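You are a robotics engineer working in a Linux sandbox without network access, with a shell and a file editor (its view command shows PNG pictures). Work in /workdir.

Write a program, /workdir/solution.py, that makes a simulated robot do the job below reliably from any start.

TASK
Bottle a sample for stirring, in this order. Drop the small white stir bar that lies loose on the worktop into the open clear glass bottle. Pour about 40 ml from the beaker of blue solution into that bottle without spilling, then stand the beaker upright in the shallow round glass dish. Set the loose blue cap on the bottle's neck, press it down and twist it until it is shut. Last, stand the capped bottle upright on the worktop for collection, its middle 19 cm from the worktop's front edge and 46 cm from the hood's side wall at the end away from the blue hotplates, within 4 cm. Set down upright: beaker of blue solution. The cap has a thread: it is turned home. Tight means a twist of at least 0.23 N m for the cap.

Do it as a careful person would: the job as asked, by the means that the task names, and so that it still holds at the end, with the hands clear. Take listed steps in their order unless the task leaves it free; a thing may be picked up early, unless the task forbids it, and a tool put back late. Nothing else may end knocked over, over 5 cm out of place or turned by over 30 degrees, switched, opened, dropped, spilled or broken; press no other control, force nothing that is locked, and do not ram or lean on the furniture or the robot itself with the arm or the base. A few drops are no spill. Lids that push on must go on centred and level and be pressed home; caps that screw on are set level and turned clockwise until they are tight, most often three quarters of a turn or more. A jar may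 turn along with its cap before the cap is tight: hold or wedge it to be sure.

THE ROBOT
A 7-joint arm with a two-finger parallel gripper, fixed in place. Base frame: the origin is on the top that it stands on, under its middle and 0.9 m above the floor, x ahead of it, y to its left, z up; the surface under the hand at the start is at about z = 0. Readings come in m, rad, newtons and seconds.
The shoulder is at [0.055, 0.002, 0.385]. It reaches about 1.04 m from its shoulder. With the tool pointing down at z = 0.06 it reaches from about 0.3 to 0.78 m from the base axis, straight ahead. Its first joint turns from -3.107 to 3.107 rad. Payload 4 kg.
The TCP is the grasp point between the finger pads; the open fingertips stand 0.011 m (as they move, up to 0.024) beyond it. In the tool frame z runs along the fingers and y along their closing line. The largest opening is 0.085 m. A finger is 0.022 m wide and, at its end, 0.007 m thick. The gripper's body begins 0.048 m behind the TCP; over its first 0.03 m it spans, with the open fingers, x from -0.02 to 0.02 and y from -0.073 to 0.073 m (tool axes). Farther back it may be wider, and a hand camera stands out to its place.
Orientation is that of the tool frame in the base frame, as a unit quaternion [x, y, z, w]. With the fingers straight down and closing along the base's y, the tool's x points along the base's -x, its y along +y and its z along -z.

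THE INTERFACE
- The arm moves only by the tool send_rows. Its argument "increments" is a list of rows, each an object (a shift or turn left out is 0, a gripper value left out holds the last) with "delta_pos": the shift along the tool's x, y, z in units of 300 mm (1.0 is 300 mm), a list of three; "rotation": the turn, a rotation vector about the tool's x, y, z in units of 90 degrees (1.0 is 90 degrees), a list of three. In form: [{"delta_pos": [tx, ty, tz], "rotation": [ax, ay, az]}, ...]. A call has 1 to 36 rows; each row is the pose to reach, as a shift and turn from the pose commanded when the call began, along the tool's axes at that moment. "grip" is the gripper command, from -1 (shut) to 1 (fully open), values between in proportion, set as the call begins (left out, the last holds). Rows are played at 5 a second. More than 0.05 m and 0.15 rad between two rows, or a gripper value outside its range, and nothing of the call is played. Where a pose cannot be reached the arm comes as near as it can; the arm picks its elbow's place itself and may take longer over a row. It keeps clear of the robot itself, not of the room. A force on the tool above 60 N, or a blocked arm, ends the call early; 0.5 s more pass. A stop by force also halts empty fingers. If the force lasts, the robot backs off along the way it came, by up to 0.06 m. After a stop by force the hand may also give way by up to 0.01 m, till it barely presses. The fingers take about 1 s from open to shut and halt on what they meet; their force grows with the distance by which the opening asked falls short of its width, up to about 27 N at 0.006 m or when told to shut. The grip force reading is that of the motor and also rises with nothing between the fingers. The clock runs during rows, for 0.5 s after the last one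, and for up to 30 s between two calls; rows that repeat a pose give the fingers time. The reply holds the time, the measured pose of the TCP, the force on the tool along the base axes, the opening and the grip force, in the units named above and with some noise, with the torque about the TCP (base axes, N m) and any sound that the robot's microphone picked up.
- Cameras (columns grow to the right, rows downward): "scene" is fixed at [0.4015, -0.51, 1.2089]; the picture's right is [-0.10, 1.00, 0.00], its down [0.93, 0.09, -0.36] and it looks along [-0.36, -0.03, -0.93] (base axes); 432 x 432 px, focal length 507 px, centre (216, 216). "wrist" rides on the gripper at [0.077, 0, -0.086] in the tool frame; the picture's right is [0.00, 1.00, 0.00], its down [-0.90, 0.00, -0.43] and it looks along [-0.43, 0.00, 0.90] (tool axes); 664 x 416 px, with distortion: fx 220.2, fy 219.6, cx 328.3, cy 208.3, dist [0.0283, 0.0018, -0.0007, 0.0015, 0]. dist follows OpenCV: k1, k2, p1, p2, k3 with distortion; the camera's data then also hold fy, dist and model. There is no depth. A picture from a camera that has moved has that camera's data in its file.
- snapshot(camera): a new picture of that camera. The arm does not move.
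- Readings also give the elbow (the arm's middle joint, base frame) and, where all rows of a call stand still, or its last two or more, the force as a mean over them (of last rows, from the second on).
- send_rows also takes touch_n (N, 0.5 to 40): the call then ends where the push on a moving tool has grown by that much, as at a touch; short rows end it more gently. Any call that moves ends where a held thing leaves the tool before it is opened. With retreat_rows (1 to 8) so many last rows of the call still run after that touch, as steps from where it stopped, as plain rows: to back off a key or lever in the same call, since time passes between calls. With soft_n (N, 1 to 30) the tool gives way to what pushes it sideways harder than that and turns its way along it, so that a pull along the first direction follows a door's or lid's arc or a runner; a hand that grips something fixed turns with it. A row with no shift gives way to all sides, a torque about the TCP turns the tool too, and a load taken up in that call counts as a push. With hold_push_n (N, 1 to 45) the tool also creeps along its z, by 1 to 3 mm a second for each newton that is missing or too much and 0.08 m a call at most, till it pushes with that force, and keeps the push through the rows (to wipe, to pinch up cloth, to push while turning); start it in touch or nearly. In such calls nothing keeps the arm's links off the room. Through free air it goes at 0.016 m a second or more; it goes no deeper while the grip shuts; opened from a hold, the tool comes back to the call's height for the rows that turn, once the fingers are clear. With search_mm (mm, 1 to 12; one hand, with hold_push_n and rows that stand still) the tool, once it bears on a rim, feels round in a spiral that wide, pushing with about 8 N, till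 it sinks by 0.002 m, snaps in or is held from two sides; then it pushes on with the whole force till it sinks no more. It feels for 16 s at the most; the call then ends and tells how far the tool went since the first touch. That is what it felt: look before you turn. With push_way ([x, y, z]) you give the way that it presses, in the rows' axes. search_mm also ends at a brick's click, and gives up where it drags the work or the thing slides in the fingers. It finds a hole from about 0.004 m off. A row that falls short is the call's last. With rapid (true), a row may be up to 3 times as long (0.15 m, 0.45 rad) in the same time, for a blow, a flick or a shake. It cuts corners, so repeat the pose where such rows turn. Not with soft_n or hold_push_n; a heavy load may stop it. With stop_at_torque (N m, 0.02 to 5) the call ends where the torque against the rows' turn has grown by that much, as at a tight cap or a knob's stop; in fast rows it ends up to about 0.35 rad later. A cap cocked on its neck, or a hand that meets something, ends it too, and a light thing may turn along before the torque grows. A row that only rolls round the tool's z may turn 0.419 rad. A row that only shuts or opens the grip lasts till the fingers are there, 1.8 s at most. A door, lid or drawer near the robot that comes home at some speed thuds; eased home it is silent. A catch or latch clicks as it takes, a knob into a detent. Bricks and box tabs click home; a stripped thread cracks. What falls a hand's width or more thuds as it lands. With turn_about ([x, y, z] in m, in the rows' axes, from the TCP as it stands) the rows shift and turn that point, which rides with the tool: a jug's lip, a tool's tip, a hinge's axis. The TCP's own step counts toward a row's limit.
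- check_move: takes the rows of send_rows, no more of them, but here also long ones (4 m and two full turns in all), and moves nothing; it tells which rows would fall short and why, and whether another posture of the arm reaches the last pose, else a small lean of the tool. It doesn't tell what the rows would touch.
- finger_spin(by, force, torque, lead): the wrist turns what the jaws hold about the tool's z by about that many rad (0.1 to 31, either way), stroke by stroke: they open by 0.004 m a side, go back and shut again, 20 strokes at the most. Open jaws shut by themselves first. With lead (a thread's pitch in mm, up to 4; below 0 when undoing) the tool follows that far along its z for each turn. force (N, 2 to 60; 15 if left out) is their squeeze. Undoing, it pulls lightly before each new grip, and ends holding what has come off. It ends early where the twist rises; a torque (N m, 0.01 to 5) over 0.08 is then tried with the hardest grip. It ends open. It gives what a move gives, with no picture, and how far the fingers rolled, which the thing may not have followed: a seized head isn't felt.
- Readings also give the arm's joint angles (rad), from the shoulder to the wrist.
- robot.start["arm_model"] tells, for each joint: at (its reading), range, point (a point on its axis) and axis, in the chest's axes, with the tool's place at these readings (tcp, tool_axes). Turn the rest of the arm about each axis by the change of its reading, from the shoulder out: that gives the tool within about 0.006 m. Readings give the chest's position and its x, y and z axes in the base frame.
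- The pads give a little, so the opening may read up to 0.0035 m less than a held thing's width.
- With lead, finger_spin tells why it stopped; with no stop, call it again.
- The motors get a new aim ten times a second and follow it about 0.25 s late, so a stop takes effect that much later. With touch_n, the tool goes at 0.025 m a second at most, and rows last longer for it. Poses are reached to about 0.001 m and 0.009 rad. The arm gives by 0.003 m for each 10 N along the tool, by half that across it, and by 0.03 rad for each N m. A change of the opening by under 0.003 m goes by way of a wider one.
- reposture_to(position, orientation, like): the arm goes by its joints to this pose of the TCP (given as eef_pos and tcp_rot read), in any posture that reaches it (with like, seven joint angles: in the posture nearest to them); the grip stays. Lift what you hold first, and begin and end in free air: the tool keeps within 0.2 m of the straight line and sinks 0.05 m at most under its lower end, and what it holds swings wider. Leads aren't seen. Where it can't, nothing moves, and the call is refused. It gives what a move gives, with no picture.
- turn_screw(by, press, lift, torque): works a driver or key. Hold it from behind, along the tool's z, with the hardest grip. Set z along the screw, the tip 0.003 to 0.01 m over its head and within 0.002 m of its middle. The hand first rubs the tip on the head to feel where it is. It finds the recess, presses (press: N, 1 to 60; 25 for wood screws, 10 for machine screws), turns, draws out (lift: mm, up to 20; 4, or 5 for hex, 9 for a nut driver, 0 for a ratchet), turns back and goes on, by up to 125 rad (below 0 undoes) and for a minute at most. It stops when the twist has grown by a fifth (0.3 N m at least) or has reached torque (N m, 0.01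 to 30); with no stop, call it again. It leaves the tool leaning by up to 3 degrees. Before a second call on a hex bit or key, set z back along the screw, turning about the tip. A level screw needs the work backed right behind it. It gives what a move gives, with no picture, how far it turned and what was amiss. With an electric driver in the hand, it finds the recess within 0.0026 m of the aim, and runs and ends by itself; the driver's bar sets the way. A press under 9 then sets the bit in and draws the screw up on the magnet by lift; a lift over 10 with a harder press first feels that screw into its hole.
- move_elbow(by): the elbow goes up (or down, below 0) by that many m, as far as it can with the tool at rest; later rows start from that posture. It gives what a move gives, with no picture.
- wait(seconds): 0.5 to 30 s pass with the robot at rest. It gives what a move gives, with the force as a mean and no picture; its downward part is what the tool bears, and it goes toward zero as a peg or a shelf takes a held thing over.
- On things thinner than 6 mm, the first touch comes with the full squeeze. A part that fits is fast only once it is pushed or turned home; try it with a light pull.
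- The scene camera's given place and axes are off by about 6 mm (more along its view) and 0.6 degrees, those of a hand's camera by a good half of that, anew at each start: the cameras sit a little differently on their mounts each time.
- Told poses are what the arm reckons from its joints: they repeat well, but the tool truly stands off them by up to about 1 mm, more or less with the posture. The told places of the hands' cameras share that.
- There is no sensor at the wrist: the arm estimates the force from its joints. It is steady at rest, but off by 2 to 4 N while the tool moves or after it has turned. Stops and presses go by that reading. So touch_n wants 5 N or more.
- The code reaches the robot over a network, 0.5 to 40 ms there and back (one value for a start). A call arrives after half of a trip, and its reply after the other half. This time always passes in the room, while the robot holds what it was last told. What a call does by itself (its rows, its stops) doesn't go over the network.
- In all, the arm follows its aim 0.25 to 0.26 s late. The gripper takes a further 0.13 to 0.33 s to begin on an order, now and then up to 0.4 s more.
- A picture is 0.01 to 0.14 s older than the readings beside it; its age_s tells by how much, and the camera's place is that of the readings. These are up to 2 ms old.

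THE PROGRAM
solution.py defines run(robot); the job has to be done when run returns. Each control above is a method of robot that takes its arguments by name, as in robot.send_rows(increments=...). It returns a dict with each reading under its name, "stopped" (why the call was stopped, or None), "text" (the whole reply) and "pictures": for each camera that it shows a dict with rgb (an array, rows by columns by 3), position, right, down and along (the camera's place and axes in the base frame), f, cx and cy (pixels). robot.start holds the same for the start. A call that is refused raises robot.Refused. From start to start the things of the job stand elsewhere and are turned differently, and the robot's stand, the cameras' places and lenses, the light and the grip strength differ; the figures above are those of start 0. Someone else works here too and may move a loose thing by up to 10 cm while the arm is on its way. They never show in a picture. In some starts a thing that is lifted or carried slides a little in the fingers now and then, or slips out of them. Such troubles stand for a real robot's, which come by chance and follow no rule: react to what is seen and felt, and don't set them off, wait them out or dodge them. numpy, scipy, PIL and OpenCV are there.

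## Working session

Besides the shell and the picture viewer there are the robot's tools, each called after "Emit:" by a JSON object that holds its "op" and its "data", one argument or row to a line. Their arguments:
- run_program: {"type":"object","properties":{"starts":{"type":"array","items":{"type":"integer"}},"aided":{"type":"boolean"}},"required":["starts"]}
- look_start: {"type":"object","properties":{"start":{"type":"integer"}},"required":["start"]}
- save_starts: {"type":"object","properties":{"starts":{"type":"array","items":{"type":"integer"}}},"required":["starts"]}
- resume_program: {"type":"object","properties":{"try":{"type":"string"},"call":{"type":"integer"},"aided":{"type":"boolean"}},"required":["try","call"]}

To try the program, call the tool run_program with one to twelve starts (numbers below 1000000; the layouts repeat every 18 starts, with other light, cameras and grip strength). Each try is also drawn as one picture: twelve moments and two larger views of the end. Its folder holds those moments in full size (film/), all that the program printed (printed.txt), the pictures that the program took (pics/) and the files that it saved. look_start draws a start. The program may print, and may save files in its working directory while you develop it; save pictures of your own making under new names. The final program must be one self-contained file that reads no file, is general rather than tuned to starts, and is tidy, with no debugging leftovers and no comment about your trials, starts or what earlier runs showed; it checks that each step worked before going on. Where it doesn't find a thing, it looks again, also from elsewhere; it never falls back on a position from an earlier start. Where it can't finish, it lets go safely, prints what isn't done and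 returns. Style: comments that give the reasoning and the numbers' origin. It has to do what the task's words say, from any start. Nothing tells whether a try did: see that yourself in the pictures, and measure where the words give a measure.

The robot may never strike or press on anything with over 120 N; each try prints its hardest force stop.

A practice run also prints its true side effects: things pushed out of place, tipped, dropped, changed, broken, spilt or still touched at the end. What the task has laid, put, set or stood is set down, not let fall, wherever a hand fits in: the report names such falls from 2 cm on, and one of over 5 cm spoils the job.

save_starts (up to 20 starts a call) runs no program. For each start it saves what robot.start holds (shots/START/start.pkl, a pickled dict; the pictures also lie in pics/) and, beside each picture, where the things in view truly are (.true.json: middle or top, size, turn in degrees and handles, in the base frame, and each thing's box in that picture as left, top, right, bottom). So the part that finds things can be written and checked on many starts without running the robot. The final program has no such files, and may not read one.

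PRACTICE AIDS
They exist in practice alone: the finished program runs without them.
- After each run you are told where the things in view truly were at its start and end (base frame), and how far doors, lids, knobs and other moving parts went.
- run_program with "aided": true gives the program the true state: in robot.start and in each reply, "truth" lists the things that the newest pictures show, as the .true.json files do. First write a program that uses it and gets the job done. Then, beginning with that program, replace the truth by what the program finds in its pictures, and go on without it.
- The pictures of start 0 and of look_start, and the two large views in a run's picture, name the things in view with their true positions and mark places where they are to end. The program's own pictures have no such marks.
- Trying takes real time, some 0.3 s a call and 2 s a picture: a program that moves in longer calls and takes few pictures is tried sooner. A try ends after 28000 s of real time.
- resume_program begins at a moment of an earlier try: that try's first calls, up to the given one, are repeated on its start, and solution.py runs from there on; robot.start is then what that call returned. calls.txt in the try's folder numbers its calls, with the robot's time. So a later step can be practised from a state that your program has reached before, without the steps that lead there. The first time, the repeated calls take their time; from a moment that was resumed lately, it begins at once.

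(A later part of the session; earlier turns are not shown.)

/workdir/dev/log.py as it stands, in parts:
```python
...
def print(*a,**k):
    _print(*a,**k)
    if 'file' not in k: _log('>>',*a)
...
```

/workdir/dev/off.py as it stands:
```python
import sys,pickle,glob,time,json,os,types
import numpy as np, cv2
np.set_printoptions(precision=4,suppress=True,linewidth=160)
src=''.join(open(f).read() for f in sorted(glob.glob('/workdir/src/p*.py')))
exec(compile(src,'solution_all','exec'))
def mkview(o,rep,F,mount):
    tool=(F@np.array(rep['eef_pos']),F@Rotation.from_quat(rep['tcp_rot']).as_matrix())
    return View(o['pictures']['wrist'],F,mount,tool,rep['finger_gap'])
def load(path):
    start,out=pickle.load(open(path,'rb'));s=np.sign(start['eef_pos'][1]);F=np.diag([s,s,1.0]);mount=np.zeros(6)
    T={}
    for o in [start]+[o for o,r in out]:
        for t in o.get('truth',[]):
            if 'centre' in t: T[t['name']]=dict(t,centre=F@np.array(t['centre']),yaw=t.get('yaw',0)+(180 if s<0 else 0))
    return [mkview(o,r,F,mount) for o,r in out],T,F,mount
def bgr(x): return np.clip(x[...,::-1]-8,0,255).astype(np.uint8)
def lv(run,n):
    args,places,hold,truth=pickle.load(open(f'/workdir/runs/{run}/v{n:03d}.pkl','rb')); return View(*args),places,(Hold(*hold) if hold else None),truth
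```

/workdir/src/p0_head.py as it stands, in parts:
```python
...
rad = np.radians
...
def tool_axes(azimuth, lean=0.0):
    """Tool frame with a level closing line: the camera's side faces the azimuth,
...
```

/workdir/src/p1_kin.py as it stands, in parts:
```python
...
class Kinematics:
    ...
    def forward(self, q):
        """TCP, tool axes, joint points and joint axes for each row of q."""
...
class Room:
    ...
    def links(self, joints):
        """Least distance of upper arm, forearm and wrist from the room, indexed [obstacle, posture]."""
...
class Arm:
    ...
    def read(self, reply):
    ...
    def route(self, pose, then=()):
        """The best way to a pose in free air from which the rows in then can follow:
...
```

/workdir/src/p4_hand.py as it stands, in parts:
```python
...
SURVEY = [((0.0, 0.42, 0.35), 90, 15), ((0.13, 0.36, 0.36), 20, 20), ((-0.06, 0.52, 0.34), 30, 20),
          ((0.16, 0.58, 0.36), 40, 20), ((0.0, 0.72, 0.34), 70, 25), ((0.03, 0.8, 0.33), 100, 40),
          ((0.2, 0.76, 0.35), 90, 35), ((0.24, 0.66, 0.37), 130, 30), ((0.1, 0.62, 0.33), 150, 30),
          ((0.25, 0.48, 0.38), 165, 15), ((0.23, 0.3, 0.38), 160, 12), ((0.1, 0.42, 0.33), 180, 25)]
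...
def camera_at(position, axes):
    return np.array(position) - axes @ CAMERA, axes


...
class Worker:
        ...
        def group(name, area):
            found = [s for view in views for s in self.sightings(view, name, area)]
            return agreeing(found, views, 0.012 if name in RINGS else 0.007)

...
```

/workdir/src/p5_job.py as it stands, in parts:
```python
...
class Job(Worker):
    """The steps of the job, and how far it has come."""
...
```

Emit:
{"op": "run_program", "data": {
  "starts": [340,325,352,303,342,213,214,215,216,217,225,230],
  "aided": false
}}

```text
start 340: the program ran to its end; ended at 14 s after 5 calls; force stops 0; side effects: none; picture: runs/048_start340/film.png
truly, at the start (base frame, m): long stir bar middle [0.041, 0.433, 0.005], turned -88.0 degrees; sample bottle middle [0.017, 0.561, 0.068], turned -170.0 degrees; beaker of blue solution middle [0.134, 0.595, 0.038], turned -40.0 degrees; glass dish middle [-0.002, 0.838, 0.007], turned 29.0 degrees; hood worktop front top [0.015, 0.46, 0.0], turned -90.0 degrees
truly, at the end (base frame, m): long stir bar middle [0.041, 0.433, 0.005], turned -88.0 degrees; sample bottle middle [0.017, 0.561, 0.068], turned -170.0 degrees; beaker of blue solution middle [0.134, 0.595, 0.038], turned -40.0 degrees; glass dish middle [-0.002, 0.838, 0.007], turned 29.0 degrees; hood worktop front top [0.015, 0.46, 0.0], turned -90.0 degrees; bottle cap middle [0.45, 0.665, 0.127], turned -104.0 degrees; test tube middle [0.454, 0.549, 0.079], turned 158.0 degrees; test tube middle [0.454, 0.579, 0.079], turned 158.0 degrees; test tube middle [0.458, 0.518, 0.079], turned 119.0 degrees; test tube middle [0.49, 0.549, 0.079], turned 120.0 degrees; test tube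 middle [0.458, 0.458, 0.079], turned 107.0 degrees; test tube middle [0.49, 0.488, 0.079], turned 108.0 degrees; test tube middle [0.488, 0.428, 0.079], turned 144.0 degrees; ethyl acetate bottle middle [0.45, 0.665, 0.066], turned -104.0 degrees; test tube rack middle [0.475, 0.5, 0.038], turned -90.0 degrees; measuring cylinder middle [0.47, 0.32, 0.125], turned -90.0 degrees
Trouble: the arm met something: the arm was blocked (forearm on something outside); the commanded pose is now the measured one.
Trouble: the arm met something: the arm was blocked (forearm on something outside); the commanded pose is now the measured one.
Not done: drop the stir bar into the bottle; pour 40 ml into the bottle; stand the beaker in the dish; set the cap on the bottle; tighten the cap; stand the bottle at its place; see that bottle and bar are at rest.
clock 13.8 looks 0 real 22 cpu 7

start 325: the program ran to its end; ended at 504 s after 271 calls; force stops 0; side effects: none; picture: runs/048_start325/film.png
truly, at the start (base frame, m): long stir bar middle [-0.082, 0.492, 0.005], turned -10.0 degrees; sample bottle middle [-0.009, 0.526, 0.068], turned -105.0 degrees; beaker of blue solution middle [0.111, 0.511, 0.038], turned -162.0 degrees; glass dish middle [0.031, 0.893, 0.007], turned -13.0 degrees; hood worktop front top [0.015, 0.41, 0.0], turned -90.0 degrees
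truly, at the end (base frame, m): sample bottle middle [0.023, 0.607, 0.068], turned 6.0 degrees; beaker of blue solution middle [0.03, 0.894, 0.042], turned -60.0 degrees; glass dish middle [0.031, 0.893, 0.007], turned -13.0 degrees; hood worktop front top [0.015, 0.41, 0.0], turned -90.0 degrees; cap middle [0.023, 0.607, 0.129], turned -51.0 degrees; teaspoon middle [0.18, 0.75, 0.007], turned -85.0 degrees; conical flask middle [0.21, 0.38, 0.073], turned -90.0 degrees; jar lid middle [0.31, 0.775, 0.09], turned -90.0 degrees; digital scale tare button middle [0.174, 0.865, 0.019], slid to -0.0 (shut 0.0, open 0.002); sponge middle [0.325, 0.635, 0.016]; salt jar middle [0.31, 0.775, 0.047], turned -90.0 degrees; cork ring middle [0.335, 0.52, 0.015], turned -90.0 degrees; small funnel middle [0.33, 0.38, 0.048], turned -90.0 degrees; lab beaker middle [0.21, 0.26, 0.048], turned -50.0 degrees; digital scale middle [0.26, 0.92, 0.009], turned -90.0 degrees
truly, parts that move: water valve turns from 0 (shut) to 180 (open) degrees: 0 at the start, 0 to 0 on the way, 0 at the end; digital scale tare button slides from 0 (shut) to 2 (open) mm: -0 at the start, -0 to -0 on the way, -0 at the end; hood fan switch turns from -11 (shut) to 11 (open) degrees: 11 at the start, 11 to 11 on the way, 11 at the end; hood light switch turns from -11 (shut) to 11 (open) degrees: 11 at the start, 11 to 11 on the way, 11 at the end; dial turns from 0 (shut) to 355 (open) degrees: 0 at the start, 0 to 0 on the way, 0 at the end; nitrogen valve turns from 0 (shut) to 180 (open) degrees: 0 at the start, 0 to 0 on the way, 0 at the end
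Next: drop the stir bar into the bottle.
Trouble: the bar does not show in the bottle.
Next: pour 40 ml into the bottle.
Next: stand the beaker in the dish.
Next: set the cap on the bottle.
Next: tighten the cap.
Next: stand the bottle at its place.
Next: see that bottle and bar are at rest.
Done, with 44 ml poured.
clock 496.1 looks 67 real 1081 cpu 107

start 352: the program ran to its end; ended at 743 s after 373 calls; force stops 0; side effects: none; picture: runs/048_start352/film.png
truly, at the start (base frame, m): long stir bar middle [-0.025, 0.327, 0.005], turned 109.0 degrees; sample bottle middle [-0.013, 0.495, 0.068], turned -111.0 degrees; beaker of blue solution middle [0.129, 0.615, 0.038], turned -22.0 degrees; glass dish middle [0.078, 0.809, 0.007], turned -161.0 degrees; hood worktop front top [0.015, 0.41, 0.0], turned -90.0 degrees
truly, at the end (base frame, m): sample bottle middle [0.022, 0.604, 0.068], turned 146.0 degrees; beaker of blue solution middle [0.077, 0.809, 0.042], turned -60.0 degrees; glass dish middle [0.078, 0.809, 0.007], turned -161.0 degrees; hood worktop front top [0.015, 0.41, 0.0], turned -90.0 degrees; cap middle [0.022, 0.604, 0.129], turned 95.0 degrees; teaspoon middle [0.18, 0.75, 0.007], turned -85.0 degrees; conical flask middle [0.21, 0.38, 0.073], turned -90.0 degrees; digital scale tare button middle [0.174, 0.865, 0.019], slid to -0.0 (shut 0.0, open 0.002); sponge middle [0.325, 0.635, 0.016]; cork ring middle [0.335, 0.52, 0.015], turned -90.0 degrees; small funnel middle [0.33, 0.38, 0.048], turned -90.0 degrees; lab beaker middle [0.21, 0.26, 0.048], turned -50.0 degrees; digital scale middle [0.26, 0.92, 0.009], turned -90.0 degrees
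truly, parts that move: water valve turns from 0 (shut) to 180 (open) degrees: 0 at the start, 0 to 0 on the way, 0 at the end; digital scale tare button slides from 0 (shut) to 2 (open) mm: -0 at the start, -0 to -0 on the way, -0 at the end; hood fan switch turns from -11 (shut) to 11 (open) degrees: 11 at the start, 11 to 11 on the way, 11 at the end; hood light switch turns from -11 (shut) to 11 (open) degrees: 11 at the start, 11 to 11 on the way, 11 at the end; dial turns from 0 (shut) to 355 (open) degrees: 0 at the start, 0 to 0 on the way, 0 at the end; nitrogen valve turns from 0 (shut) to 180 (open) degrees: 0 at the start, 0 to 0 on the way, 0 at the end
Next: drop the stir bar into the bottle.
Next: pour 40 ml into the bottle.
Trouble: there is no clear way to the bottle with the beaker.
Next: pour 40 ml into the bottle.
Next: stand the beaker in the dish.
Next: set the cap on the bottle.
Next: tighten the cap.
Next: stand the bottle at its place.
Next: see that bottle and bar are at rest.
Done, with 43 ml poured.
clock 735.0 looks 91 real 2123 cpu 173

start 303: the program ran to its end; ended at 441 s after 225 calls; force stops 0; side effects: none; picture: runs/048_start303/film.png
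truly, at the start (base frame, m): long stir bar middle [-0.015, -0.239, 0.005], turned 19.0 degrees; sample bottle middle [0.011, -0.524, 0.068], turned -166.0 degrees; beaker of blue solution middle [0.086, -0.653, 0.039], turned 54.0 degrees; glass dish middle [0.061, -0.772, 0.007], turned -37.0 degrees; hood worktop front top [-0.015, -0.41, 0.0], turned 90.0 degrees; conical flask middle [-0.21, -0.38, 0.073], turned 90.0 degrees; lab beaker middle [-0.21, -0.26, 0.048], turned 130.0 degrees
truly, at the end (base frame, m): sample bottle middle [-0.022, -0.603, 0.068], turned -43.0 degrees; beaker of blue solution middle [0.06, -0.773, 0.042], turned 30.0 degrees; glass dish middle [0.061, -0.772, 0.007], turned -37.0 degrees; hood worktop front top [-0.015, -0.41, 0.0], turned 90.0 degrees; cap middle [-0.022, -0.603, 0.129], turned 141.0 degrees; teaspoon middle [-0.18, -0.75, 0.007], turned 95.0 degrees; conical flask middle [-0.21, -0.38, 0.073], turned 90.0 degrees; jar lid middle [-0.31, -0.775, 0.09], turned 90.0 degrees; digital scale tare button middle [-0.174, -0.865, 0.019], slid to -0.0 (shut 0.0, open 0.002); sponge middle [-0.325, -0.635, 0.016]; cork ring middle [-0.335, -0.52, 0.015], turned 90.0 degrees; small funnel middle [-0.33, -0.38, 0.048], turned 90.0 degrees; lab beaker middle [-0.21, -0.26, 0.048], turned 130.0 degrees; digital scale middle [-0.26, -0.92, 0.009], turned 90.0 degrees
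truly, parts that move: water valve turns from 0 (shut) to 180 (open) degrees: 0 at the start, 0 to 0 on the way, 0 at the end; digital scale tare button slides from 0 (shut) to 2 (open) mm: -0 at the start, -0 to -0 on the way, -0 at the end; hood fan switch turns from -11 (shut) to 11 (open) degrees: 11 at the start, 11 to 11 on the way, 11 at the end; hood light switch turns from -11 (shut) to 11 (open) degrees: 11 at the start, 11 to 11 on the way, 11 at the end; dial turns from 0 (shut) to 355 (open) degrees: 0 at the start, 0 to 0 on the way, 0 at the end; nitrogen valve turns from 0 (shut) to 180 (open) degrees: 0 at the start, 0 to 0 on the way, 0 at the end
Next: drop the stir bar into the bottle.
Next: pour 40 ml into the bottle.
Next: stand the beaker in the dish.
Next: set the cap on the bottle.
Next: tighten the cap.
Next: stand the bottle at its place.
Next: see that bottle and bar are at rest.
Done, with 40 ml poured.
clock 432.8 looks 52 real 809 cpu 52

start 342: the program ran to its end; ended at 744 s after 403 calls; force stops 0; side effects: none; picture: runs/048_start342/film.png
truly, at the start (base frame, m): long stir bar middle [-0.096, -0.405, 0.005], turned -52.0 degrees; sample bottle middle [0.001, -0.498, 0.068], turned 71.0 degrees; beaker of blue solution middle [-0.103, -0.641, 0.038], turned -70.0 degrees; glass dish middle [0.051, -0.802, 0.007], turned -54.0 degrees; hood worktop front top [-0.015, -0.41, 0.0], turned 90.0 degrees; cap middle [-0.01, -0.62, 0.013], turned 90.0 degrees; conical flask middle [-0.21, -0.38, 0.073], turned 90.0 degrees
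truly, at the end (base frame, m): sample bottle middle [-0.021, -0.606, 0.068], turned -159.0 degrees; beaker of blue solution middle [0.053, -0.802, 0.042], turned 150.0 degrees; glass dish middle [0.051, -0.802, 0.007], turned -54.0 degrees; hood worktop front top [-0.015, -0.41, 0.0], turned 90.0 degrees; cap middle [-0.021, -0.606, 0.129], turned 178.0 degrees; teaspoon middle [-0.18, -0.75, 0.007], turned 95.0 degrees; conical flask middle [-0.21, -0.38, 0.073], turned 90.0 degrees; jar lid middle [-0.31, -0.775, 0.09], turned 90.0 degrees; digital scale tare button middle [-0.174, -0.865, 0.019], slid to -0.0 (shut 0.0, open 0.002); sponge middle [-0.325, -0.635, 0.016]; salt jar middle [-0.31, -0.775, 0.047], turned 90.0 degrees; cork ring middle [-0.335, -0.52, 0.015], turned 90.0 degrees; small funnel middle [-0.33, -0.38, 0.048], turned 90.0 degrees; lab beaker middle [-0.21, -0.26, 0.048], turned 130.0 degrees; digital scale middle [-0.26, -0.92, 0.009], turned 90.0 degrees
truly, parts that move: water valve turns from 0 (shut) to 180 (open) degrees: 0 at the start, 0 to 0 on the way, 0 at the end; digital scale tare button slides from 0 (shut) to 2 (open) mm: -0 at the start, -0 to -0 on the way, -0 at the end; hood fan switch turns from -11 (shut) to 11 (open) degrees: 11 at the start, 11 to 11 on the way, 11 at the end; hood light switch turns from -11 (shut) to 11 (open) degrees: 11 at the start, 11 to 11 on the way, 11 at the end; dial turns from 0 (shut) to 355 (open) degrees: 0 at the start, 0 to 0 on the way, 0 at the end; nitrogen valve turns from 0 (shut) to 180 (open) degrees: 0 at the start, 0 to 0 on the way, 0 at the end
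Next: drop the stir bar into the bottle.
Trouble: the bar does not show in the bottle.
Next: pour 40 ml into the bottle.
Next: stand the beaker in the dish.
Next: set the cap on the bottle.
Trouble: the cap does not go down over the neck.
Next: set the cap on the bottle.
Next: tighten the cap.
Next: stand the bottle at its place.
Next: see that bottle and bar are at rest.
Done, with 40 ml poured.
clock 736.2 looks 97 real 1335 cpu 111

start 213: the program ran to its end; ended at 418 s after 215 calls; force stops 0; side effects: none; picture: runs/048_start213/film.png
truly, at the start (base frame, m): long stir bar middle [-0.015, -0.239, 0.005], turned 19.0 degrees; sample bottle middle [0.011, -0.524, 0.068], turned -166.0 degrees; beaker of blue solution middle [0.086, -0.653, 0.039], turned 54.0 degrees; glass dish middle [0.061, -0.772, 0.007], turned -37.0 degrees; hood worktop front top [-0.015, -0.41, 0.0], turned 90.0 degrees
truly, at the end (base frame, m): sample bottle middle [-0.02, -0.604, 0.068], turned -41.0 degrees; beaker of blue solution middle [0.062, -0.772, 0.042], turned 30.0 degrees; glass dish middle [0.061, -0.772, 0.007], turned -37.0 degrees; hood worktop front top [-0.015, -0.41, 0.0], turned 90.0 degrees; cap middle [-0.02, -0.604, 0.129], turned 143.0 degrees; teaspoon middle [-0.18, -0.75, 0.007], turned 95.0 degrees; conical flask middle [-0.21, -0.38, 0.073], turned 90.0 degrees; digital scale tare button middle [-0.174, -0.865, 0.019], slid to -0.0 (shut 0.0, open 0.002); cork ring middle [-0.335, -0.52, 0.015], turned 90.0 degrees; lab beaker middle [-0.21, -0.26, 0.048], turned 130.0 degrees; digital scale middle [-0.26, -0.92, 0.009], turned 90.0 degrees
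truly, parts that move: water valve turns from 0 (shut) to 180 (open) degrees: 0 at the start, 0 to 0 on the way, 0 at the end; digital scale tare button slides from 0 (shut) to 2 (open) mm: -0 at the start, -0 to -0 on the way, -0 at the end; hood fan switch turns from -11 (shut) to 11 (open) degrees: 11 at the start, 11 to 11 on the way, 11 at the end; hood light switch turns from -11 (shut) to 11 (open) degrees: 11 at the start, 11 to 11 on the way, 11 at the end; dial turns from 0 (shut) to 355 (open) degrees: 0 at the start, 0 to 0 on the way, 0 at the end; nitrogen valve turns from 0 (shut) to 180 (open) degrees: 0 at the start, 0 to 0 on the way, 0 at the end
Next: drop the stir bar into the bottle.
Next: pour 40 ml into the bottle.
Next: stand the beaker in the dish.
Next: set the cap on the bottle.
Next: tighten the cap.
Next: stand the bottle at its place.
Next: see that bottle and bar are at rest.
Done, with 41 ml poured.
clock 409.2 looks 48 real 806 cpu 53

start 214: the program ran to its end; ended at 479 s after 239 calls; force stops 0; side effects: none; picture: runs/048_start214/film.png
truly, at the start (base frame, m): long stir bar middle [0.041, 0.433, 0.005], turned -88.0 degrees; sample bottle middle [0.017, 0.561, 0.068], turned -170.0 degrees; beaker of blue solution middle [0.134, 0.595, 0.038], turned -40.0 degrees; glass dish middle [-0.002, 0.838, 0.007], turned 29.0 degrees; hood worktop front top [0.015, 0.46, 0.0], turned -90.0 degrees
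truly, at the end (base frame, m): sample bottle middle [0.021, 0.657, 0.068], turned -34.0 degrees; beaker of blue solution middle [-0.002, 0.84, 0.042], turned -60.0 degrees; glass dish middle [-0.002, 0.838, 0.007], turned 29.0 degrees; hood worktop front top [0.015, 0.46, 0.0], turned -90.0 degrees; cap middle [0.021, 0.657, 0.129], turned -26.0 degrees; teaspoon middle [0.18, 0.8, 0.007], turned -85.0 degrees; conical flask middle [0.21, 0.43, 0.073], turned -90.0 degrees; digital scale tare button middle [0.174, 0.915, 0.019], slid to -0.0 (shut 0.0, open 0.002); sponge middle [0.325, 0.685, 0.016]; cork ring middle [0.335, 0.57, 0.015], turned -90.0 degrees; small funnel middle [0.33, 0.43, 0.048], turned -90.0 degrees; lab beaker middle [0.21, 0.31, 0.048], turned -50.0 degrees; bottle cap middle [0.45, 0.665, 0.127], turned -104.0 degrees; digital scale middle [0.26, 0.97, 0.009], turned -90.0 degrees
truly, parts that move: water valve turns from 0 (shut) to 180 (open) degrees: 0 at the start, 0 to 0 on the way, 0 at the end; digital scale tare button slides from 0 (shut) to 2 (open) mm: -0 at the start, -0 to -0 on the way, -0 at the end; hood fan switch turns from -11 (shut) to 11 (open) degrees: 11 at the start, 11 to 11 on the way, 11 at the end; nitrogen valve turns from 0 (shut) to 180 (open) degrees: 0 at the start, 0 to 0 on the way, 0 at the end; dial turns from 0 (shut) to 355 (open) degrees: 0 at the start, 0 to 0 on the way, 0 at the end; hood light switch turns from -11 (shut) to 11 (open) degrees: 11 at the start, 11 to 11 on the way, 11 at the end
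Next: drop the stir bar into the bottle.
Trouble: the bar does not show in the bottle.
Next: pour 40 ml into the bottle.
Next: stand the beaker in the dish.
Next: set the cap on the bottle.
Next: tighten the cap.
Next: stand the bottle at its place.
Next: see that bottle and bar are at rest.
Done, with 36 ml poured.
clock 470.6 looks 65 real 1040 cpu 99

start 215: the program ran to its end; ended at 735 s after 356 calls; force stops 0; side effects: none; picture: runs/048_start215/film.png
truly, at the start (base frame, m): long stir bar middle [0.036, 0.258, 0.005], turned 157.0 degrees; sample bottle middle [0.018, 0.548, 0.068], turned -179.0 degrees; beaker of blue solution middle [0.116, 0.58, 0.038], turned -82.0 degrees; glass dish middle [0.003, 0.735, 0.007], turned 39.0 degrees; hood worktop front top [0.015, 0.41, 0.0], turned -90.0 degrees
truly, at the end (base frame, m): long stir bar middle [0.076, 0.222, 0.005], turned 126.0 degrees; sample bottle middle [0.018, 0.548, 0.068], turned -179.0 degrees; beaker of blue solution middle [0.116, 0.58, 0.038], turned -82.0 degrees; glass dish middle [0.003, 0.735, 0.007], turned 39.0 degrees; hood worktop front top [0.015, 0.41, 0.0], turned -90.0 degrees; conical flask middle [0.21, 0.38, 0.073], turned -90.0 degrees; lab beaker middle [0.21, 0.26, 0.048], turned -50.0 degrees; small funnel middle [0.33, 0.38, 0.048], turned -90.0 degrees; cork ring middle [0.335, 0.52, 0.015], turned -90.0 degrees; cap middle [0.01, 0.62, 0.013], turned -90.0 degrees; sponge middle [0.325, 0.635, 0.016]; test tube middle [0.454, 0.499, 0.079], turned 158.0 degrees; test tube middle [0.458, 0.468, 0.079], turned 119.0 degrees; test tube middle [0.458, 0.408, 0.079], turned 107.0 degrees; test tube middle [0.454, 0.529, 0.079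], turned 158.0 degrees; teaspoon middle [0.18, 0.75, 0.007], turned -85.0 degrees
truly, parts that move: water valve turns from 0 (shut) to 180 (open) degrees: 0 at the start, 0 to 0 on the way, 0 at the end; digital scale tare button slides from 0 (shut) to 2 (open) mm: -0 at the start, -0 to -0 on the way, -0 at the end; hood fan switch turns from -11 (shut) to 11 (open) degrees: 11 at the start, 11 to 11 on the way, 11 at the end; hood light switch turns from -11 (shut) to 11 (open) degrees: 11 at the start, 11 to 11 on the way, 11 at the end; dial turns from 0 (shut) to 355 (open) degrees: 0 at the start, 0 to 0 on the way, 0 at the end; nitrogen valve turns from 0 (shut) to 180 (open) degrees: 0 at the start, 0 to 0 on the way, 0 at the end
Next: drop the stir bar into the bottle.
Trouble: the arm was stopped: stopped in row 11: the held thing left the tool; the commanded pose is now the measured one.
Next: drop the stir bar into the bottle.
Trouble: there is no clear way to the bar.
Next: drop the stir bar into the bottle.
Trouble: there is no clear way to the bar.
Next: drop the stir bar into the bottle.
Trouble: there is no clear way to the bar.
Next: drop the stir bar into the bottle.
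Trouble: there is no clear way to the bar.
Next: drop the stir bar into the bottle.
Trouble: there is no clear way to the bar.
Next: drop the stir bar into the bottle.
Trouble: there is no clear way to the bar.
Next: drop the stir bar into the bottle.
Trouble: there is no clear way to the bar.
Next: drop the stir bar into the bottle.
Trouble: there is no clear way to the bar.
Next: drop the stir bar into the bottle.
Trouble: there is no clear way to the bar.
Next: drop the stir bar into the bottle.
Trouble: there is no clear way to the bar.
Next: drop the stir bar into the bottle.
Trouble: there is no clear way to the bar.
Not done: drop the stir bar into the bottle; pour 40 ml into the bottle; stand the beaker in the dish; set the cap on the bottle; tighten the cap; stand the bottle at its place; see that bottle and bar are at rest.
clock 735.1 looks 146 real 1331 cpu 311

start 216: the program ran to its end; ended at 533 s after 286 calls; force stops 0; side effects: none; picture: runs/048_start216/film.png
truly, at the start (base frame, m): long stir bar middle [-0.096, -0.405, 0.005], turned -52.0 degrees; sample bottle middle [0.001, -0.498, 0.068], turned 71.0 degrees; beaker of blue solution middle [-0.103, -0.641, 0.038], turned -70.0 degrees; glass dish middle [0.051, -0.802, 0.007], turned -54.0 degrees; hood worktop front top [-0.015, -0.41, 0.0], turned 90.0 degrees
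truly, at the end (base frame, m): sample bottle middle [-0.019, -0.604, 0.068], turned -177.0 degrees; beaker of blue solution middle [0.052, -0.802, 0.042], turned 150.0 degrees; glass dish middle [0.051, -0.802, 0.007], turned -54.0 degrees; hood worktop front top [-0.015, -0.41, 0.0], turned 90.0 degrees; cap middle [-0.019, -0.604, 0.129], turned 131.0 degrees; teaspoon middle [-0.18, -0.75, 0.007], turned 95.0 degrees; conical flask middle [-0.21, -0.38, 0.073], turned 90.0 degrees; jar lid middle [-0.31, -0.775, 0.09], turned 90.0 degrees; digital scale tare button middle [-0.174, -0.865, 0.019], slid to -0.0 (shut 0.0, open 0.002); salt jar middle [-0.31, -0.775, 0.047], turned 90.0 degrees; small funnel middle [-0.33, -0.38, 0.048], turned 90.0 degrees; lab beaker middle [-0.21, -0.26, 0.048], turned 130.0 degrees; digital scale middle [-0.26, -0.92, 0.009], turned 90.0 degrees
truly, parts that move: water valve turns from 0 (shut) to 180 (open) degrees: 0 at the start, 0 to 0 on the way, 0 at the end; digital scale tare button slides from 0 (shut) to 2 (open) mm: -0 at the start, -0 to -0 on the way, -0 at the end; hood fan switch turns from -11 (shut) to 11 (open) degrees: 11 at the start, 11 to 11 on the way, 11 at the end; hood light switch turns from -11 (shut) to 11 (open) degrees: 11 at the start, 11 to 11 on the way, 11 at the end; dial turns from 0 (shut) to 355 (open) degrees: 0 at the start, 0 to 0 on the way, 0 at the end
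Next: drop the stir bar into the bottle.
Next: pour 40 ml into the bottle.
Next: stand the beaker in the dish.
Next: set the cap on the bottle.
Next: tighten the cap.
Next: stand the bottle at its place.
Next: see that bottle and bar are at rest.
Done, with 40 ml poured.
clock 524.4 looks 63 real 991 cpu 68

start 217: the program ran to its end; ended at 525 s after 286 calls; force stops 0; side effects: none; picture: runs/048_start217/film.png
truly, at the start (base frame, m): long stir bar middle [-0.082, 0.492, 0.005], turned -10.0 degrees; sample bottle middle [-0.009, 0.526, 0.068], turned -105.0 degrees; beaker of blue solution middle [0.111, 0.511, 0.038], turned -162.0 degrees; glass dish middle [0.031, 0.893, 0.007], turned -13.0 degrees; hood worktop front top [0.015, 0.41, 0.0], turned -90.0 degrees
truly, at the end (base frame, m): sample bottle middle [0.021, 0.604, 0.068], turned 64.0 degrees; beaker of blue solution middle [0.031, 0.893, 0.042], turned -60.0 degrees; glass dish middle [0.031, 0.893, 0.007], turned -13.0 degrees; hood worktop front top [0.015, 0.41, 0.0], turned -90.0 degrees; cap middle [0.021, 0.604, 0.129], turned 7.0 degrees; teaspoon middle [0.18, 0.75, 0.007], turned -85.0 degrees; conical flask middle [0.21, 0.38, 0.073], turned -90.0 degrees; jar lid middle [0.31, 0.775, 0.09], turned -90.0 degrees; digital scale tare button middle [0.174, 0.865, 0.019], slid to -0.0 (shut 0.0, open 0.002); sponge middle [0.325, 0.635, 0.016]; salt jar middle [0.31, 0.775, 0.047], turned -90.0 degrees; cork ring middle [0.335, 0.52, 0.015], turned -90.0 degrees; small funnel middle [0.33, 0.38, 0.048], turned -90.0 degrees; lab beaker middle [0.21, 0.26, 0.048], turned -50.0 degrees; bottle cap middle [0.45, 0.615, 0.127], turned -104.0 degrees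; digital scale middle [0.26, 0.92, 0.009], turned -90.0 degrees
truly, parts that move: water valve turns from 0 (shut) to 180 (open) degrees: 0 at the start, 0 to 0 on the way, 0 at the end; digital scale tare button slides from 0 (shut) to 2 (open) mm: -0 at the start, -0 to -0 on the way, -0 at the end; hood fan switch turns from -11 (shut) to 11 (open) degrees: 11 at the start, 11 to 11 on the way, 11 at the end; hood light switch turns from -11 (shut) to 11 (open) degrees: 11 at the start, 11 to 11 on the way, 11 at the end; dial turns from 0 (shut) to 355 (open) degrees: 0 at the start, 0 to 0 on the way, 0 at the end; nitrogen valve turns from 0 (shut) to 180 (open) degrees: 0 at the start, 0 to 0 on the way, 0 at the end
Next: drop the stir bar into the bottle.
Trouble: the bar does not show in the bottle.
Next: pour 40 ml into the bottle.
Next: stand the beaker in the dish.
Next: set the cap on the bottle.
Next: tighten the cap.
Next: stand the bottle at its place.
Next: see that bottle and bar are at rest.
Done, with 42 ml poured.
clock 516.5 looks 74 real 982 cpu 107

start 225: the program ran to its end; ended at 4 s after 4 calls; force stops 0; side effects: none; picture: runs/048_start225/film.png
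truly, at the start (base frame, m): long stir bar middle [-0.042, 0.43, 0.005], turned 139.0 degrees; sample bottle middle [0.004, 0.521, 0.068], turned -77.0 degrees; beaker of blue solution middle [0.101, 0.506, 0.038], turned -7.0 degrees; glass dish middle [0.038, 0.781, 0.007], turned 53.0 degrees; hood worktop front top [0.015, 0.41, 0.0], turned -90.0 degrees; conical flask middle [0.21, 0.38, 0.073], turned -90.0 degrees
truly, at the end (base frame, m): long stir bar middle [-0.042, 0.43, 0.005], turned 139.0 degrees; sample bottle middle [0.004, 0.521, 0.068], turned -77.0 degrees; beaker of blue solution middle [0.101, 0.506, 0.038], turned -7.0 degrees; glass dish middle [0.038, 0.781, 0.007], turned 53.0 degrees; hood worktop front top [0.015, 0.41, 0.0], turned -90.0 degrees; conical flask middle [0.21, 0.38, 0.073], turned -90.0 degrees; lab beaker middle [0.21, 0.26, 0.048], turned -50.0 degrees
Trouble: the arm met something: the arm was blocked (arm near the robot's body); the commanded pose is now the measured one.
Trouble: the arm met something: the arm was blocked (arm near the robot's body); the commanded pose is now the measured one.
Not done: drop the stir bar into the bottle; pour 40 ml into the bottle; stand the beaker in the dish; set the cap on the bottle; tighten the cap; stand the bottle at its place; see that bottle and bar are at rest.
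clock 4.3 looks 0 real 6 cpu 1

start 230: the program ran to its end; ended at 5 s after 4 calls; force stops 0; side effects: none; picture: runs/048_start230/film.png
truly, at the start (base frame, m): long stir bar middle [0.13, 0.56, 0.005], turned -8.0 degrees; sample bottle middle [0.024, 0.49, 0.068], turned 95.0 degrees; beaker of blue solution middle [-0.042, 0.732, 0.038], turned 70.0 degrees; glass dish middle [0.034, 0.901, 0.007], turned -47.0 degrees; hood worktop front top [0.015, 0.41, 0.0], turned -90.0 degrees; conical flask middle [0.21, 0.38, 0.073], turned -90.0 degrees; lab beaker middle [0.21, 0.26, 0.048], turned -50.0 degrees; small funnel middle [0.33, 0.38, 0.048], turned -90.0 degrees
truly, at the end (base frame, m): long stir bar middle [0.13, 0.56, 0.005], turned -8.0 degrees; sample bottle middle [0.024, 0.49, 0.068], turned 95.0 degrees; beaker of blue solution middle [-0.042, 0.732, 0.038], turned 70.0 degrees; glass dish middle [0.034, 0.901, 0.007], turned -47.0 degrees; hood worktop front top [0.015, 0.41, 0.0], turned -90.0 degrees; conical flask middle [0.21, 0.38, 0.073], turned -90.0 degrees; lab beaker middle [0.21, 0.26, 0.048], turned -50.0 degrees; small funnel middle [0.33, 0.38, 0.048], turned -90.0 degrees
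Trouble: the arm met something: the arm was blocked (arm near the robot's body); the commanded pose is now the measured one.
Trouble: the arm met something: the arm was blocked (arm near the robot's body); the commanded pose is now the measured one.
Not done: drop the stir bar into the bottle; pour 40 ml into the bottle; stand the beaker in the dish; set the cap on the bottle; tighten the cap; stand the bottle at its place; see that bottle and bar are at rest.
clock 5.4 looks 0 real 9 cpu 4
```

```bash
cd /workdir && for s in 340 225 230; do echo "== $s"; cut -c1-330 runs/048_start$s/log.txt; cat runs/048_start$s/calls.txt; done
```

```text
== 340
  0.0 [0.096, -0.4322, 0.4122] az0 l0 gap 0.0853 ff 0.1 F [0.0, 0.0, 0.0] Tz 0.0 q [1.635, 0.4, -0.424, 1.375, 0.162, 1.4, 1.082]
  6.2 [0.109, -0.5838, 0.3686] az-16 l15 gap 0.0853 ff 0.1 F [-2.0, 2.8, -2.7] Tz 0.0 q [1.571, 0.798, -0.356, 0.859, -0.031, 1.501, 1.065]
  9.2 [-0.3809, -0.5616, 0.4561] az-67 l31 gap 0.0853 ff 0.0 F [2.3, 2.3, -2.7] Tz -0.05 the forearm leant on something, up to 62 N stops so far: 1 stopped: the arm was blocked (forearm on something outside); the commanded pose is now the measured one q [0.712, 0.866, -0.307, 0.543, -0.333, 1.681, 1.079]
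FOUND {} {} mount [0.0, 0.0, 0.0, 0.0, 0.0, 0.0] goal None
>> Trouble: the arm met something: the arm was blocked (forearm on something outside); the commanded pose is now the measured one.
CALL empty_hand []
  10.2 [-0.3812, -0.5618, 0.456] az-67 l30 gap 0.0853 ff 0.1 F [0.8, 3.0, -1.0] Tz -0.03 the forearm leant on something, up to 16 N stops so far: 1 q [0.712, 0.866, -0.307, 0.543, -0.333, 1.681, 1.077]
  10.9 [-0.3812, -0.5618, 0.4562] az-67 l31 gap 0.0853 ff 0.1 F [0.7, 3.0, -0.8] Tz 0.0 stops so far: 1 q [0.712, 0.866, -0.307, 0.543, -0.333, 1.681, 1.077]
END empty_hand  0.0s
  13.8 [-0.3851, -0.5605, 0.4552] az-67 l30 gap 0.0853 ff 0.1 F [-1.6, 2.1, 0.1] Tz 0.19 the forearm leant on something, up to 54 N stops so far: 2 stopped: the arm was blocked (forearm on something outside); the commanded pose is now the measured one q [0.707, 0.857, -0.305, 0.56, -0.326, 1.662, 1.08]
FOUND {} {} mount [0.0, 0.0, 0.0, 0.0, 0.0, 0.0] goal None
>> Trouble: the arm met something: the arm was blocked (forearm on something outside); the commanded pose is now the measured one.
>> Not done: drop the stir bar into the bottle; pour 40 ml into the bottle; stand the beaker in the dish; set the cap on the bottle; tighten the cap; stand the bottle at its place; see that bottle and bar are at rest.
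1 6.2 s reposture_to
2 9.2 s reposture_to
3 10.2 s send_rows
4 10.9 s send_rows
5 13.8 s reposture_to
== 225
  0.0 [0.1625, 0.4299, 0.4575] az180 l0 gap 0.0851 ff 0.2 F [0.0, 0.0, 0.0] Tz 0.0 q [1.372, 0.309, 0.054, 1.321, -0.016, 1.513, 1.822]
  1.3 [0.1627, 0.4301, 0.4561] az179 l-0 gap 0.0851 ff 0.1 F [0.1, -0.4, -0.6] Tz -0.07 stops so far: 1 stopped: the arm was blocked (arm near the robot's body); the commanded pose is now the measured one q [1.372, 0.309, 0.054, 1.326, -0.016, 1.506, 1.813]
FOUND {} {} mount [0.0, 0.0, 0.0, 0.0, 0.0, 0.0] goal None
>> Trouble: the arm met something: the arm was blocked (arm near the robot's body); the commanded pose is now the measured one.
CALL empty_hand []
  2.2 [0.1626, 0.4301, 0.4562] az179 l-0 gap 0.0851 ff 0.2 F [-0.1, -0.3, -0.5] Tz -0.08 stops so far: 1 q [1.372, 0.309, 0.054, 1.326, -0.016, 1.506, 1.813]
  3.0 [0.1626, 0.4301, 0.4561] az179 l-0 gap 0.0851 ff 0.1 F [-0.1, -0.2, -0.5] Tz -0.02 stops so far: 1 q [1.372, 0.309, 0.054, 1.326, -0.016, 1.506, 1.813]
END empty_hand  0.0s
  4.3 [0.1627, 0.4301, 0.4543] az179 l-0 gap 0.0851 ff 0.0 F [1.0, -0.4, -0.8] Tz 0.02 stops so far: 2 stopped: the arm was blocked (arm near the robot's body); the commanded pose is now the measured one q [1.372, 0.309, 0.054, 1.332, -0.016, 1.501, 1.805]
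FOUND {} {} mount [0.0, 0.0, 0.0, 0.0, 0.0, 0.0] goal None
>> Trouble: the arm met something: the arm was blocked (arm near the robot's body); the commanded pose is now the measured one.
>> Not done: drop the stir bar into the bottle; pour 40 ml into the bottle; stand the beaker in the dish; set the cap on the bottle; tighten the cap; stand the bottle at its place; see that bottle and bar are at rest.
1 1.3 s reposture_to
2 2.2 s send_rows
3 3.0 s send_rows
4 4.3 s reposture_to
== 230
  0.0 [0.163, 0.4305, 0.4386] az180 l0 gap 0.0851 ff 0.0 F [0.0, 0.0, 0.0] Tz 0.0 q [1.372, 0.314, 0.054, 1.374, -0.016, 1.454, 1.824]
  2.1 [0.1615, 0.431, 0.4303] az176 l-1 gap 0.0851 ff 0.1 F [0.3, 0.0, -2.0] Tz 0.14 stops so far: 1 stopped: the arm was blocked (arm near the robot's body); the commanded pose is now the measured one q [1.388, 0.312, 0.059, 1.403, -0.005, 1.421, 1.751]
FOUND {} {} mount [0.0, 0.0, 0.0, 0.0, 0.0, 0.0] goal None
>> Trouble: the arm met something: the arm was blocked (arm near the robot's body); the commanded pose is now the measured one.
CALL empty_hand []
  3.0 [0.1615, 0.4311, 0.4303] az176 l-1 gap 0.0851 ff 0.2 F [0.1, 0.4, -2.2] Tz 0.15 stops so far: 1 q [1.388, 0.312, 0.059, 1.403, -0.005, 1.421, 1.751]
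  3.7 [0.1615, 0.4311, 0.4303] az176 l-1 gap 0.0851 ff 0.1 F [-0.1, 0.6, -2.4] Tz 0.13 stops so far: 1 q [1.388, 0.312, 0.059, 1.403, -0.005, 1.421, 1.751]
END empty_hand  0.0s
  5.4 [0.1617, 0.4312, 0.4288] az176 l-1 gap 0.0851 ff 0.0 F [1.0, 1.6, 0.1] Tz 0.04 stops so far: 2 stopped: the arm was blocked (arm near the robot's body); the commanded pose is now the measured one q [1.388, 0.312, 0.059, 1.408, -0.005, 1.415, 1.742]
FOUND {} {} mount [0.0, 0.0, 0.0, 0.0, 0.0, 0.0] goal None
>> Trouble: the arm met something: the arm was blocked (arm near the robot's body); the commanded pose is now the measured one.
>> Not done: drop the stir bar into the bottle; pour 40 ml into the bottle; stand the beaker in the dish; set the cap on the bottle; tighten the cap; stand the bottle at its place; see that bottle and bar are at rest.
1 2.1 s reposture_to
2 3.0 s send_rows
3 3.7 s send_rows
4 5.4 s reposture_to
```

Emit:
{"op": "save_starts", "data": {
  "starts": [215,225,230]
}}

```text
shots/215: start.pkl, pics/000_scene.true.json, pics/000_wrist.true.json
shots/225: start.pkl, pics/000_scene.true.json, pics/000_wrist.true.json
shots/230: start.pkl, pics/000_scene.true.json, pics/000_wrist.true.json
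```

View /workdir/runs/048_start225/film.png

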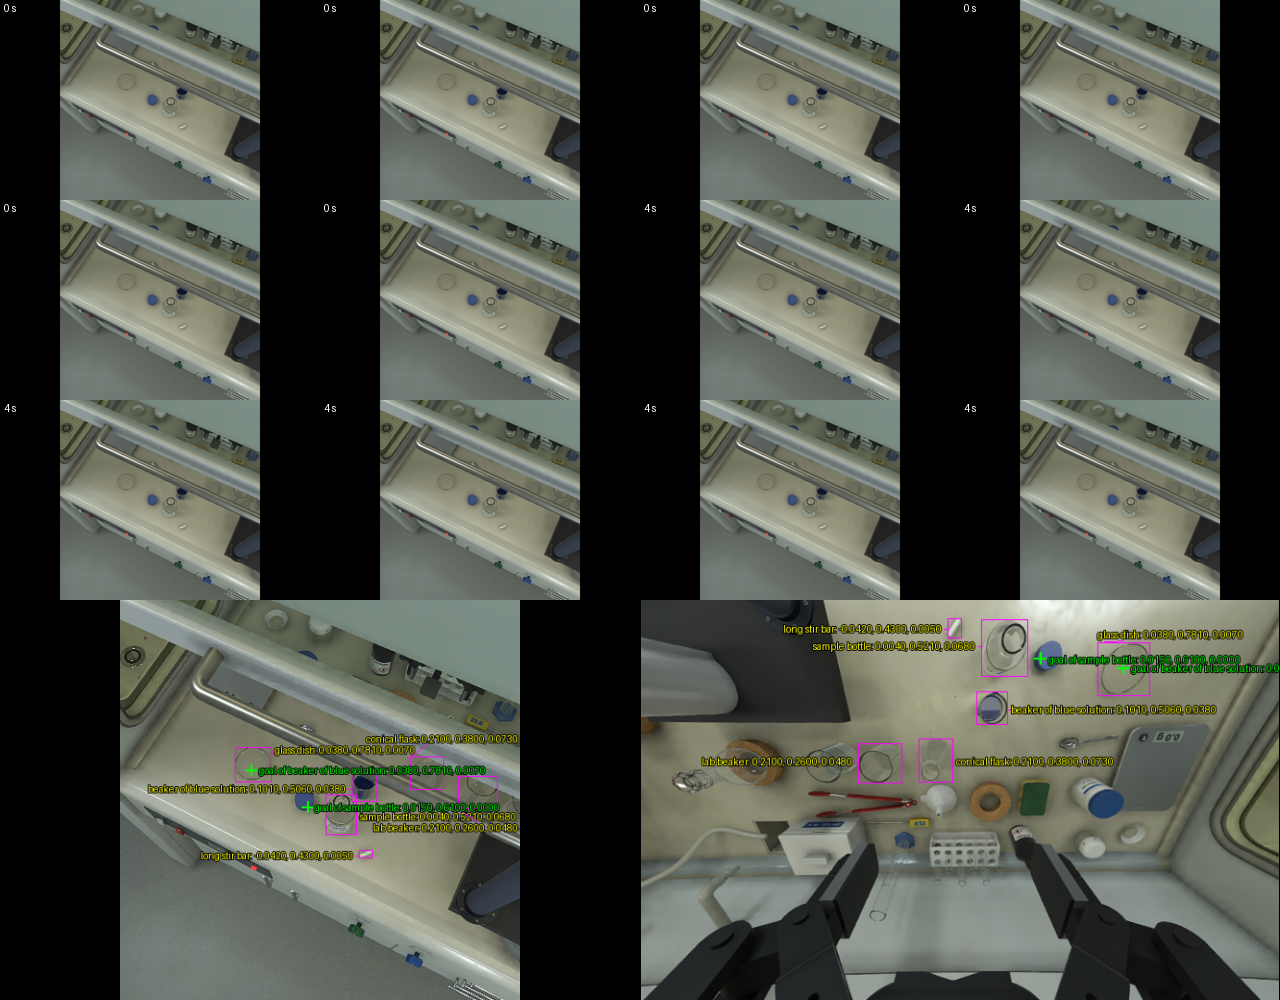

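```bash
cd /workdir && cat > dev/tblock.py <<'E'
exec(open('/workdir/dev/off.py').read())
import re
class R:
    class Refused(Exception): pass
def job(n):
    r=R(); r.start=pickle.load(open(f'/workdir/shots/{n}/start.pkl','rb')); return Job(r)
np.set_printoptions(precision=3)
pose=camera_at(SURVEY[0][0],tool_axes(rad(SURVEY[0][1]),rad(SURVEY[0][2])))
print('plate post head rail handle wall back over')
for n,qs in ((225,[[1.372, 0.309, 0.054, 1.326, -0.016, 1.506, 1.813]]),(230,[[1.388, 0.312, 0.059, 1.403, -0.005, 1.421, 1.751]]),(340,[[1.571, 0.798, -0.356, 0.859, -0.031, 1.501, 1.065],[0.712, 0.866, -0.307, 0.543, -0.333, 1.681, 1.079],[0.707, 0.857, -0.305, 0.56, -0.326, 1.662, 1.08]])):
    j=job(n); a=j.arm; print(n,'side',j.frame[0,0],'shoulder',a.kin.forward(a.q[None])[2][0,1],'chest',j.robot.start['chest position'])
    for q in [a.q]+qs:
        q=np.array(q); J=a.kin.forward(q[None])[2]; print('  ',q,'elbow',J[0,3],'wrist',J[0,5],j.room.links(J)[:,0])
    m,stops=a.route(pose); print('  route',round(m,3),stops)
    if stops:
        J=a.kin.forward(np.linspace(a.q,stops[0],30))[2]; print('  least on way',j.room.links(J).min(1))
# all starts that were run: distances to head at the start, and along the first move
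for f in sorted(glob.glob('/workdir/runs/04*/log.txt')+glob.glob('/workdir/runs/035*/log.txt')):
    t=open(f).read(); qs=np.array([eval(x) for x in re.findall(r' q (\[.*\])',t)])
    side=1 if 'x' else 1
    p0=eval(re.search(r'\[.*?\]',t).group(0))
    best=None
    for n in (225,0):
        j=job(n); p=j.arm.kin.forward(qs[:1])[0][0]
        if np.linalg.norm(p-p0)<0.03: best=j
    if best is None: print(f,'?'); continue
    j=best; L=j.room.links(j.arm.kin.forward(qs)[2]); W=j.room.links(j.arm.kin.forward(np.linspace(qs[0],qs[1],30))[2])
    if min(L[1:3].min(),W[1:3].min())<0.035: print(f.split('/')[-2],int(j.frame[0,0]),qs[0][:4],'start',L[1:3,0],'first way',W[1:3].min(1),'all',L[1:3,1:].min(1),'BLOCK' if 'blocked' in t else '')
E
python3 dev/tblock.py
```

```text
plate post head rail handle wall back over
225 side 1.0 shoulder [ 0.065 -0.001  0.385] chest [0.0001, -0.0, 0.3849]
   [ 1.372  0.309  0.054  1.321 -0.016  1.513  1.822] elbow [0.091 0.125 0.786] wrist [0.162 0.43  0.767] [0.328 0.066 0.028 0.115 0.196 0.59  0.293 0.283]
   [ 1.372  0.309  0.054  1.326 -0.016  1.506  1.813] elbow [0.091 0.125 0.786] wrist [0.162 0.43  0.765] [0.328 0.066 0.028 0.115 0.196 0.59  0.293 0.283]
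  route 0.028 [array([ 1.298,  0.296, -0.577,  2.222,  0.524,  0.467, -0.71 ])]
  least on way [0.328 0.035 0.028 0.115 0.196 0.59  0.293 0.283]
230 side 1.0 shoulder [ 0.065 -0.001  0.385] chest [-0.0, 0.0001, 0.3847]
   [ 1.372  0.314  0.054  1.374 -0.016  1.454  1.824] elbow [0.091 0.127 0.785] wrist [0.163 0.431 0.748] [0.328 0.066 0.029 0.115 0.197 0.589 0.292 0.283]
   [ 1.388  0.312  0.059  1.403 -0.005  1.421  1.751] elbow [0.089 0.126 0.785] wrist [0.157 0.43  0.74 ] [0.328 0.064 0.027 0.113 0.195 0.59  0.298 0.283]
  route 0.029 [array([ 1.297,  0.296, -0.578,  2.221,  0.523,  0.468, -0.709])]
  least on way [0.328 0.035 0.029 0.115 0.197 0.589 0.292 0.283]
340 side -1.0 shoulder [-0.065 -0.     0.385] chest [-0.0001, -0.0001, 0.3847]
   [ 1.635  0.4   -0.424  1.375  0.162  1.4    1.082] elbow [-0.055 -0.161  0.773] wrist [ 0.095 -0.433  0.721] [ 0.325  0.021  0.006 -0.031  0.053  1.059  0.36   0.28 ]
   [ 1.571  0.798 -0.356  0.859 -0.031  1.501  1.065] elbow [-0.066 -0.3    0.68 ] wrist [ 0.023 -0.601  0.665] [0.302 0.049 0.115 0.032 0.093 1.093 0.432 0.257]
   [ 0.712  0.866 -0.307  0.543 -0.333  1.681  1.079] elbow [-0.305 -0.204  0.659] wrist [-0.5   -0.445  0.717] [0.296 0.143 0.277 0.136 0.109 1.066 0.577 0.251]
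   [ 0.707  0.857 -0.305  0.56  -0.326  1.662  1.08 ] elbow [-0.305 -0.201  0.662] wrist [-0.499 -0.442  0.717] [0.297 0.143 0.275 0.134 0.107 1.065 0.577 0.252]
  route -0.043 []
035_start19 1 [1.644 0.36  0.056 1.321] start [0.026 0.002] first way [0.026 0.002] all [0.014 0.028] 
035_start20 1 [1.007 0.253 0.073 1.339] start [0.108 0.061] first way [0.033 0.031] all [0.021 0.025] 
035_start27 1 [1.285 0.284 0.202 1.384] start [0.078 0.036] first way [0.034 0.033] all [0.007 0.029] 
035_start28 1 [ 0.642 -0.579 -0.026  1.785] start [0.125 0.075] first way [0.125 0.075] all [0.013 0.028] 
035_start35 1 [ 0.967  0.276 -0.01   1.485] start [0.114 0.068] first way [0.033 0.032] all [0.016 0.032] 
035_start37 1 [ 1.292  0.321 -0.918  1.522] start [0.022 0.011] first way [0.022 0.011] all [0.013 0.029] 
035_start58 1 [ 2.211  0.314 -0.291  1.604] start [-0.055 -0.022] first way [-0.055 -0.022] all [-0.057 -0.012] BLOCK
041_start111 1 [ 0.572 -0.588 -0.058  1.82 ] start [0.117 0.069] first way [0.117 0.069] all [0.034 0.033] 
041_start58 1 [ 2.211  0.314 -0.291  1.604] start [-0.055 -0.022] first way [-0.055 -0.022] all [-0.001  0.034] 
041_start80 1 [ 1.452  0.246 -0.621  1.489] start [ 0.008 -0.003] first way [ 0.008 -0.003] all [0.034 0.032] 
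042_start42 1 [ 1.67   0.517 -0.541  1.442] start [0.02  0.018] first way [0.02  0.018] all [0.006 0.028] 
042_start43 1 [ 1.45   0.239 -0.009  1.391] start [0.064 0.017] first way [0.034 0.017] all [0.013 0.028] 
042_start44 1 [ 1.47   0.272 -0.618  1.604] start [0.008 0.012] first way [0.008 0.012] all [0.01 0.03] 
042_start45 1 [ 1.223  0.223 -0.012  1.627] start [0.087 0.038] first way [0.035 0.033] all [0.01  0.032] 
043_start200 1 [ 0.853  0.36  -0.096  1.508] start [0.13  0.098] first way [0.034 0.033] all [0.008 0.026] 
043_start201 1 [ 1.506  0.138 -0.023  1.573] start [0.057 0.023] first way [0.034 0.023] all [0.023 0.027] 
043_start202 1 [ 1.133  0.314 -0.031  1.454] start [0.097 0.056] first way [0.034 0.034] all [0.014 0.026] 
043_start204 1 [ 1.166  0.332 -0.115  1.517] start [0.094 0.055] first way [0.034 0.032] all [0.007 0.028] 
043_start205 1 [ 0.822  0.262 -0.047  1.637] start [0.128 0.08 ] first way [0.035 0.034] all [0.019 0.026] 
043_start206 1 [1.803 0.162 0.072 1.48 ] start [ 0.014 -0.01 ] first way [ 0.014 -0.01 ] all [0.023 0.027] 
043_start208 1 [ 1.192  0.291 -0.084  1.539] start [0.089 0.046] first way [0.034 0.034] all [0.034 0.026] 
043_start211 1 [ 1.669  0.162 -0.021  1.566] start [0.028 0.007] first way [0.028 0.007] all [0.011 0.027] 
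048_start214 1 [ 1.381  0.314 -0.794  1.6  ] start [0.015 0.018] first way [0.015 0.018] all [0.008 0.025] 
048_start215 1 [ 1.545  0.234 -0.431  1.593] start [0.009 0.007] first way [0.009 0.007] all [0.015 0.027] 
048_start217 1 [ 1.155  0.597 -1.445  1.566] start [0.063 0.072] first way [0.056 0.072] all [0.014 0.055] 
048_start225 1 [1.372 0.309 0.054 1.321] start [0.066 0.028] first way [0.066 0.028] all [0.066 0.028] BLOCK
048_start230 1 [1.372 0.314 0.054 1.374] start [0.066 0.029] first way [0.064 0.027] all [0.064 0.027] BLOCK
048_start325 1 [ 1.297  0.255 -0.78   1.428] start [ 0.023 -0.005] first way [ 0.023 -0.005] all [0.014 0.028] 
048_start340 -1 [ 1.635  0.4   -0.424  1.375] start [0.021 0.006] first way [0.021 0.006] all [0.049 0.115] BLOCK
048_start352 1 [ 1.293  0.33  -0.953  1.487] start [0.021 0.007] first way [0.021 0.007] all [0.014 0.027] 
```

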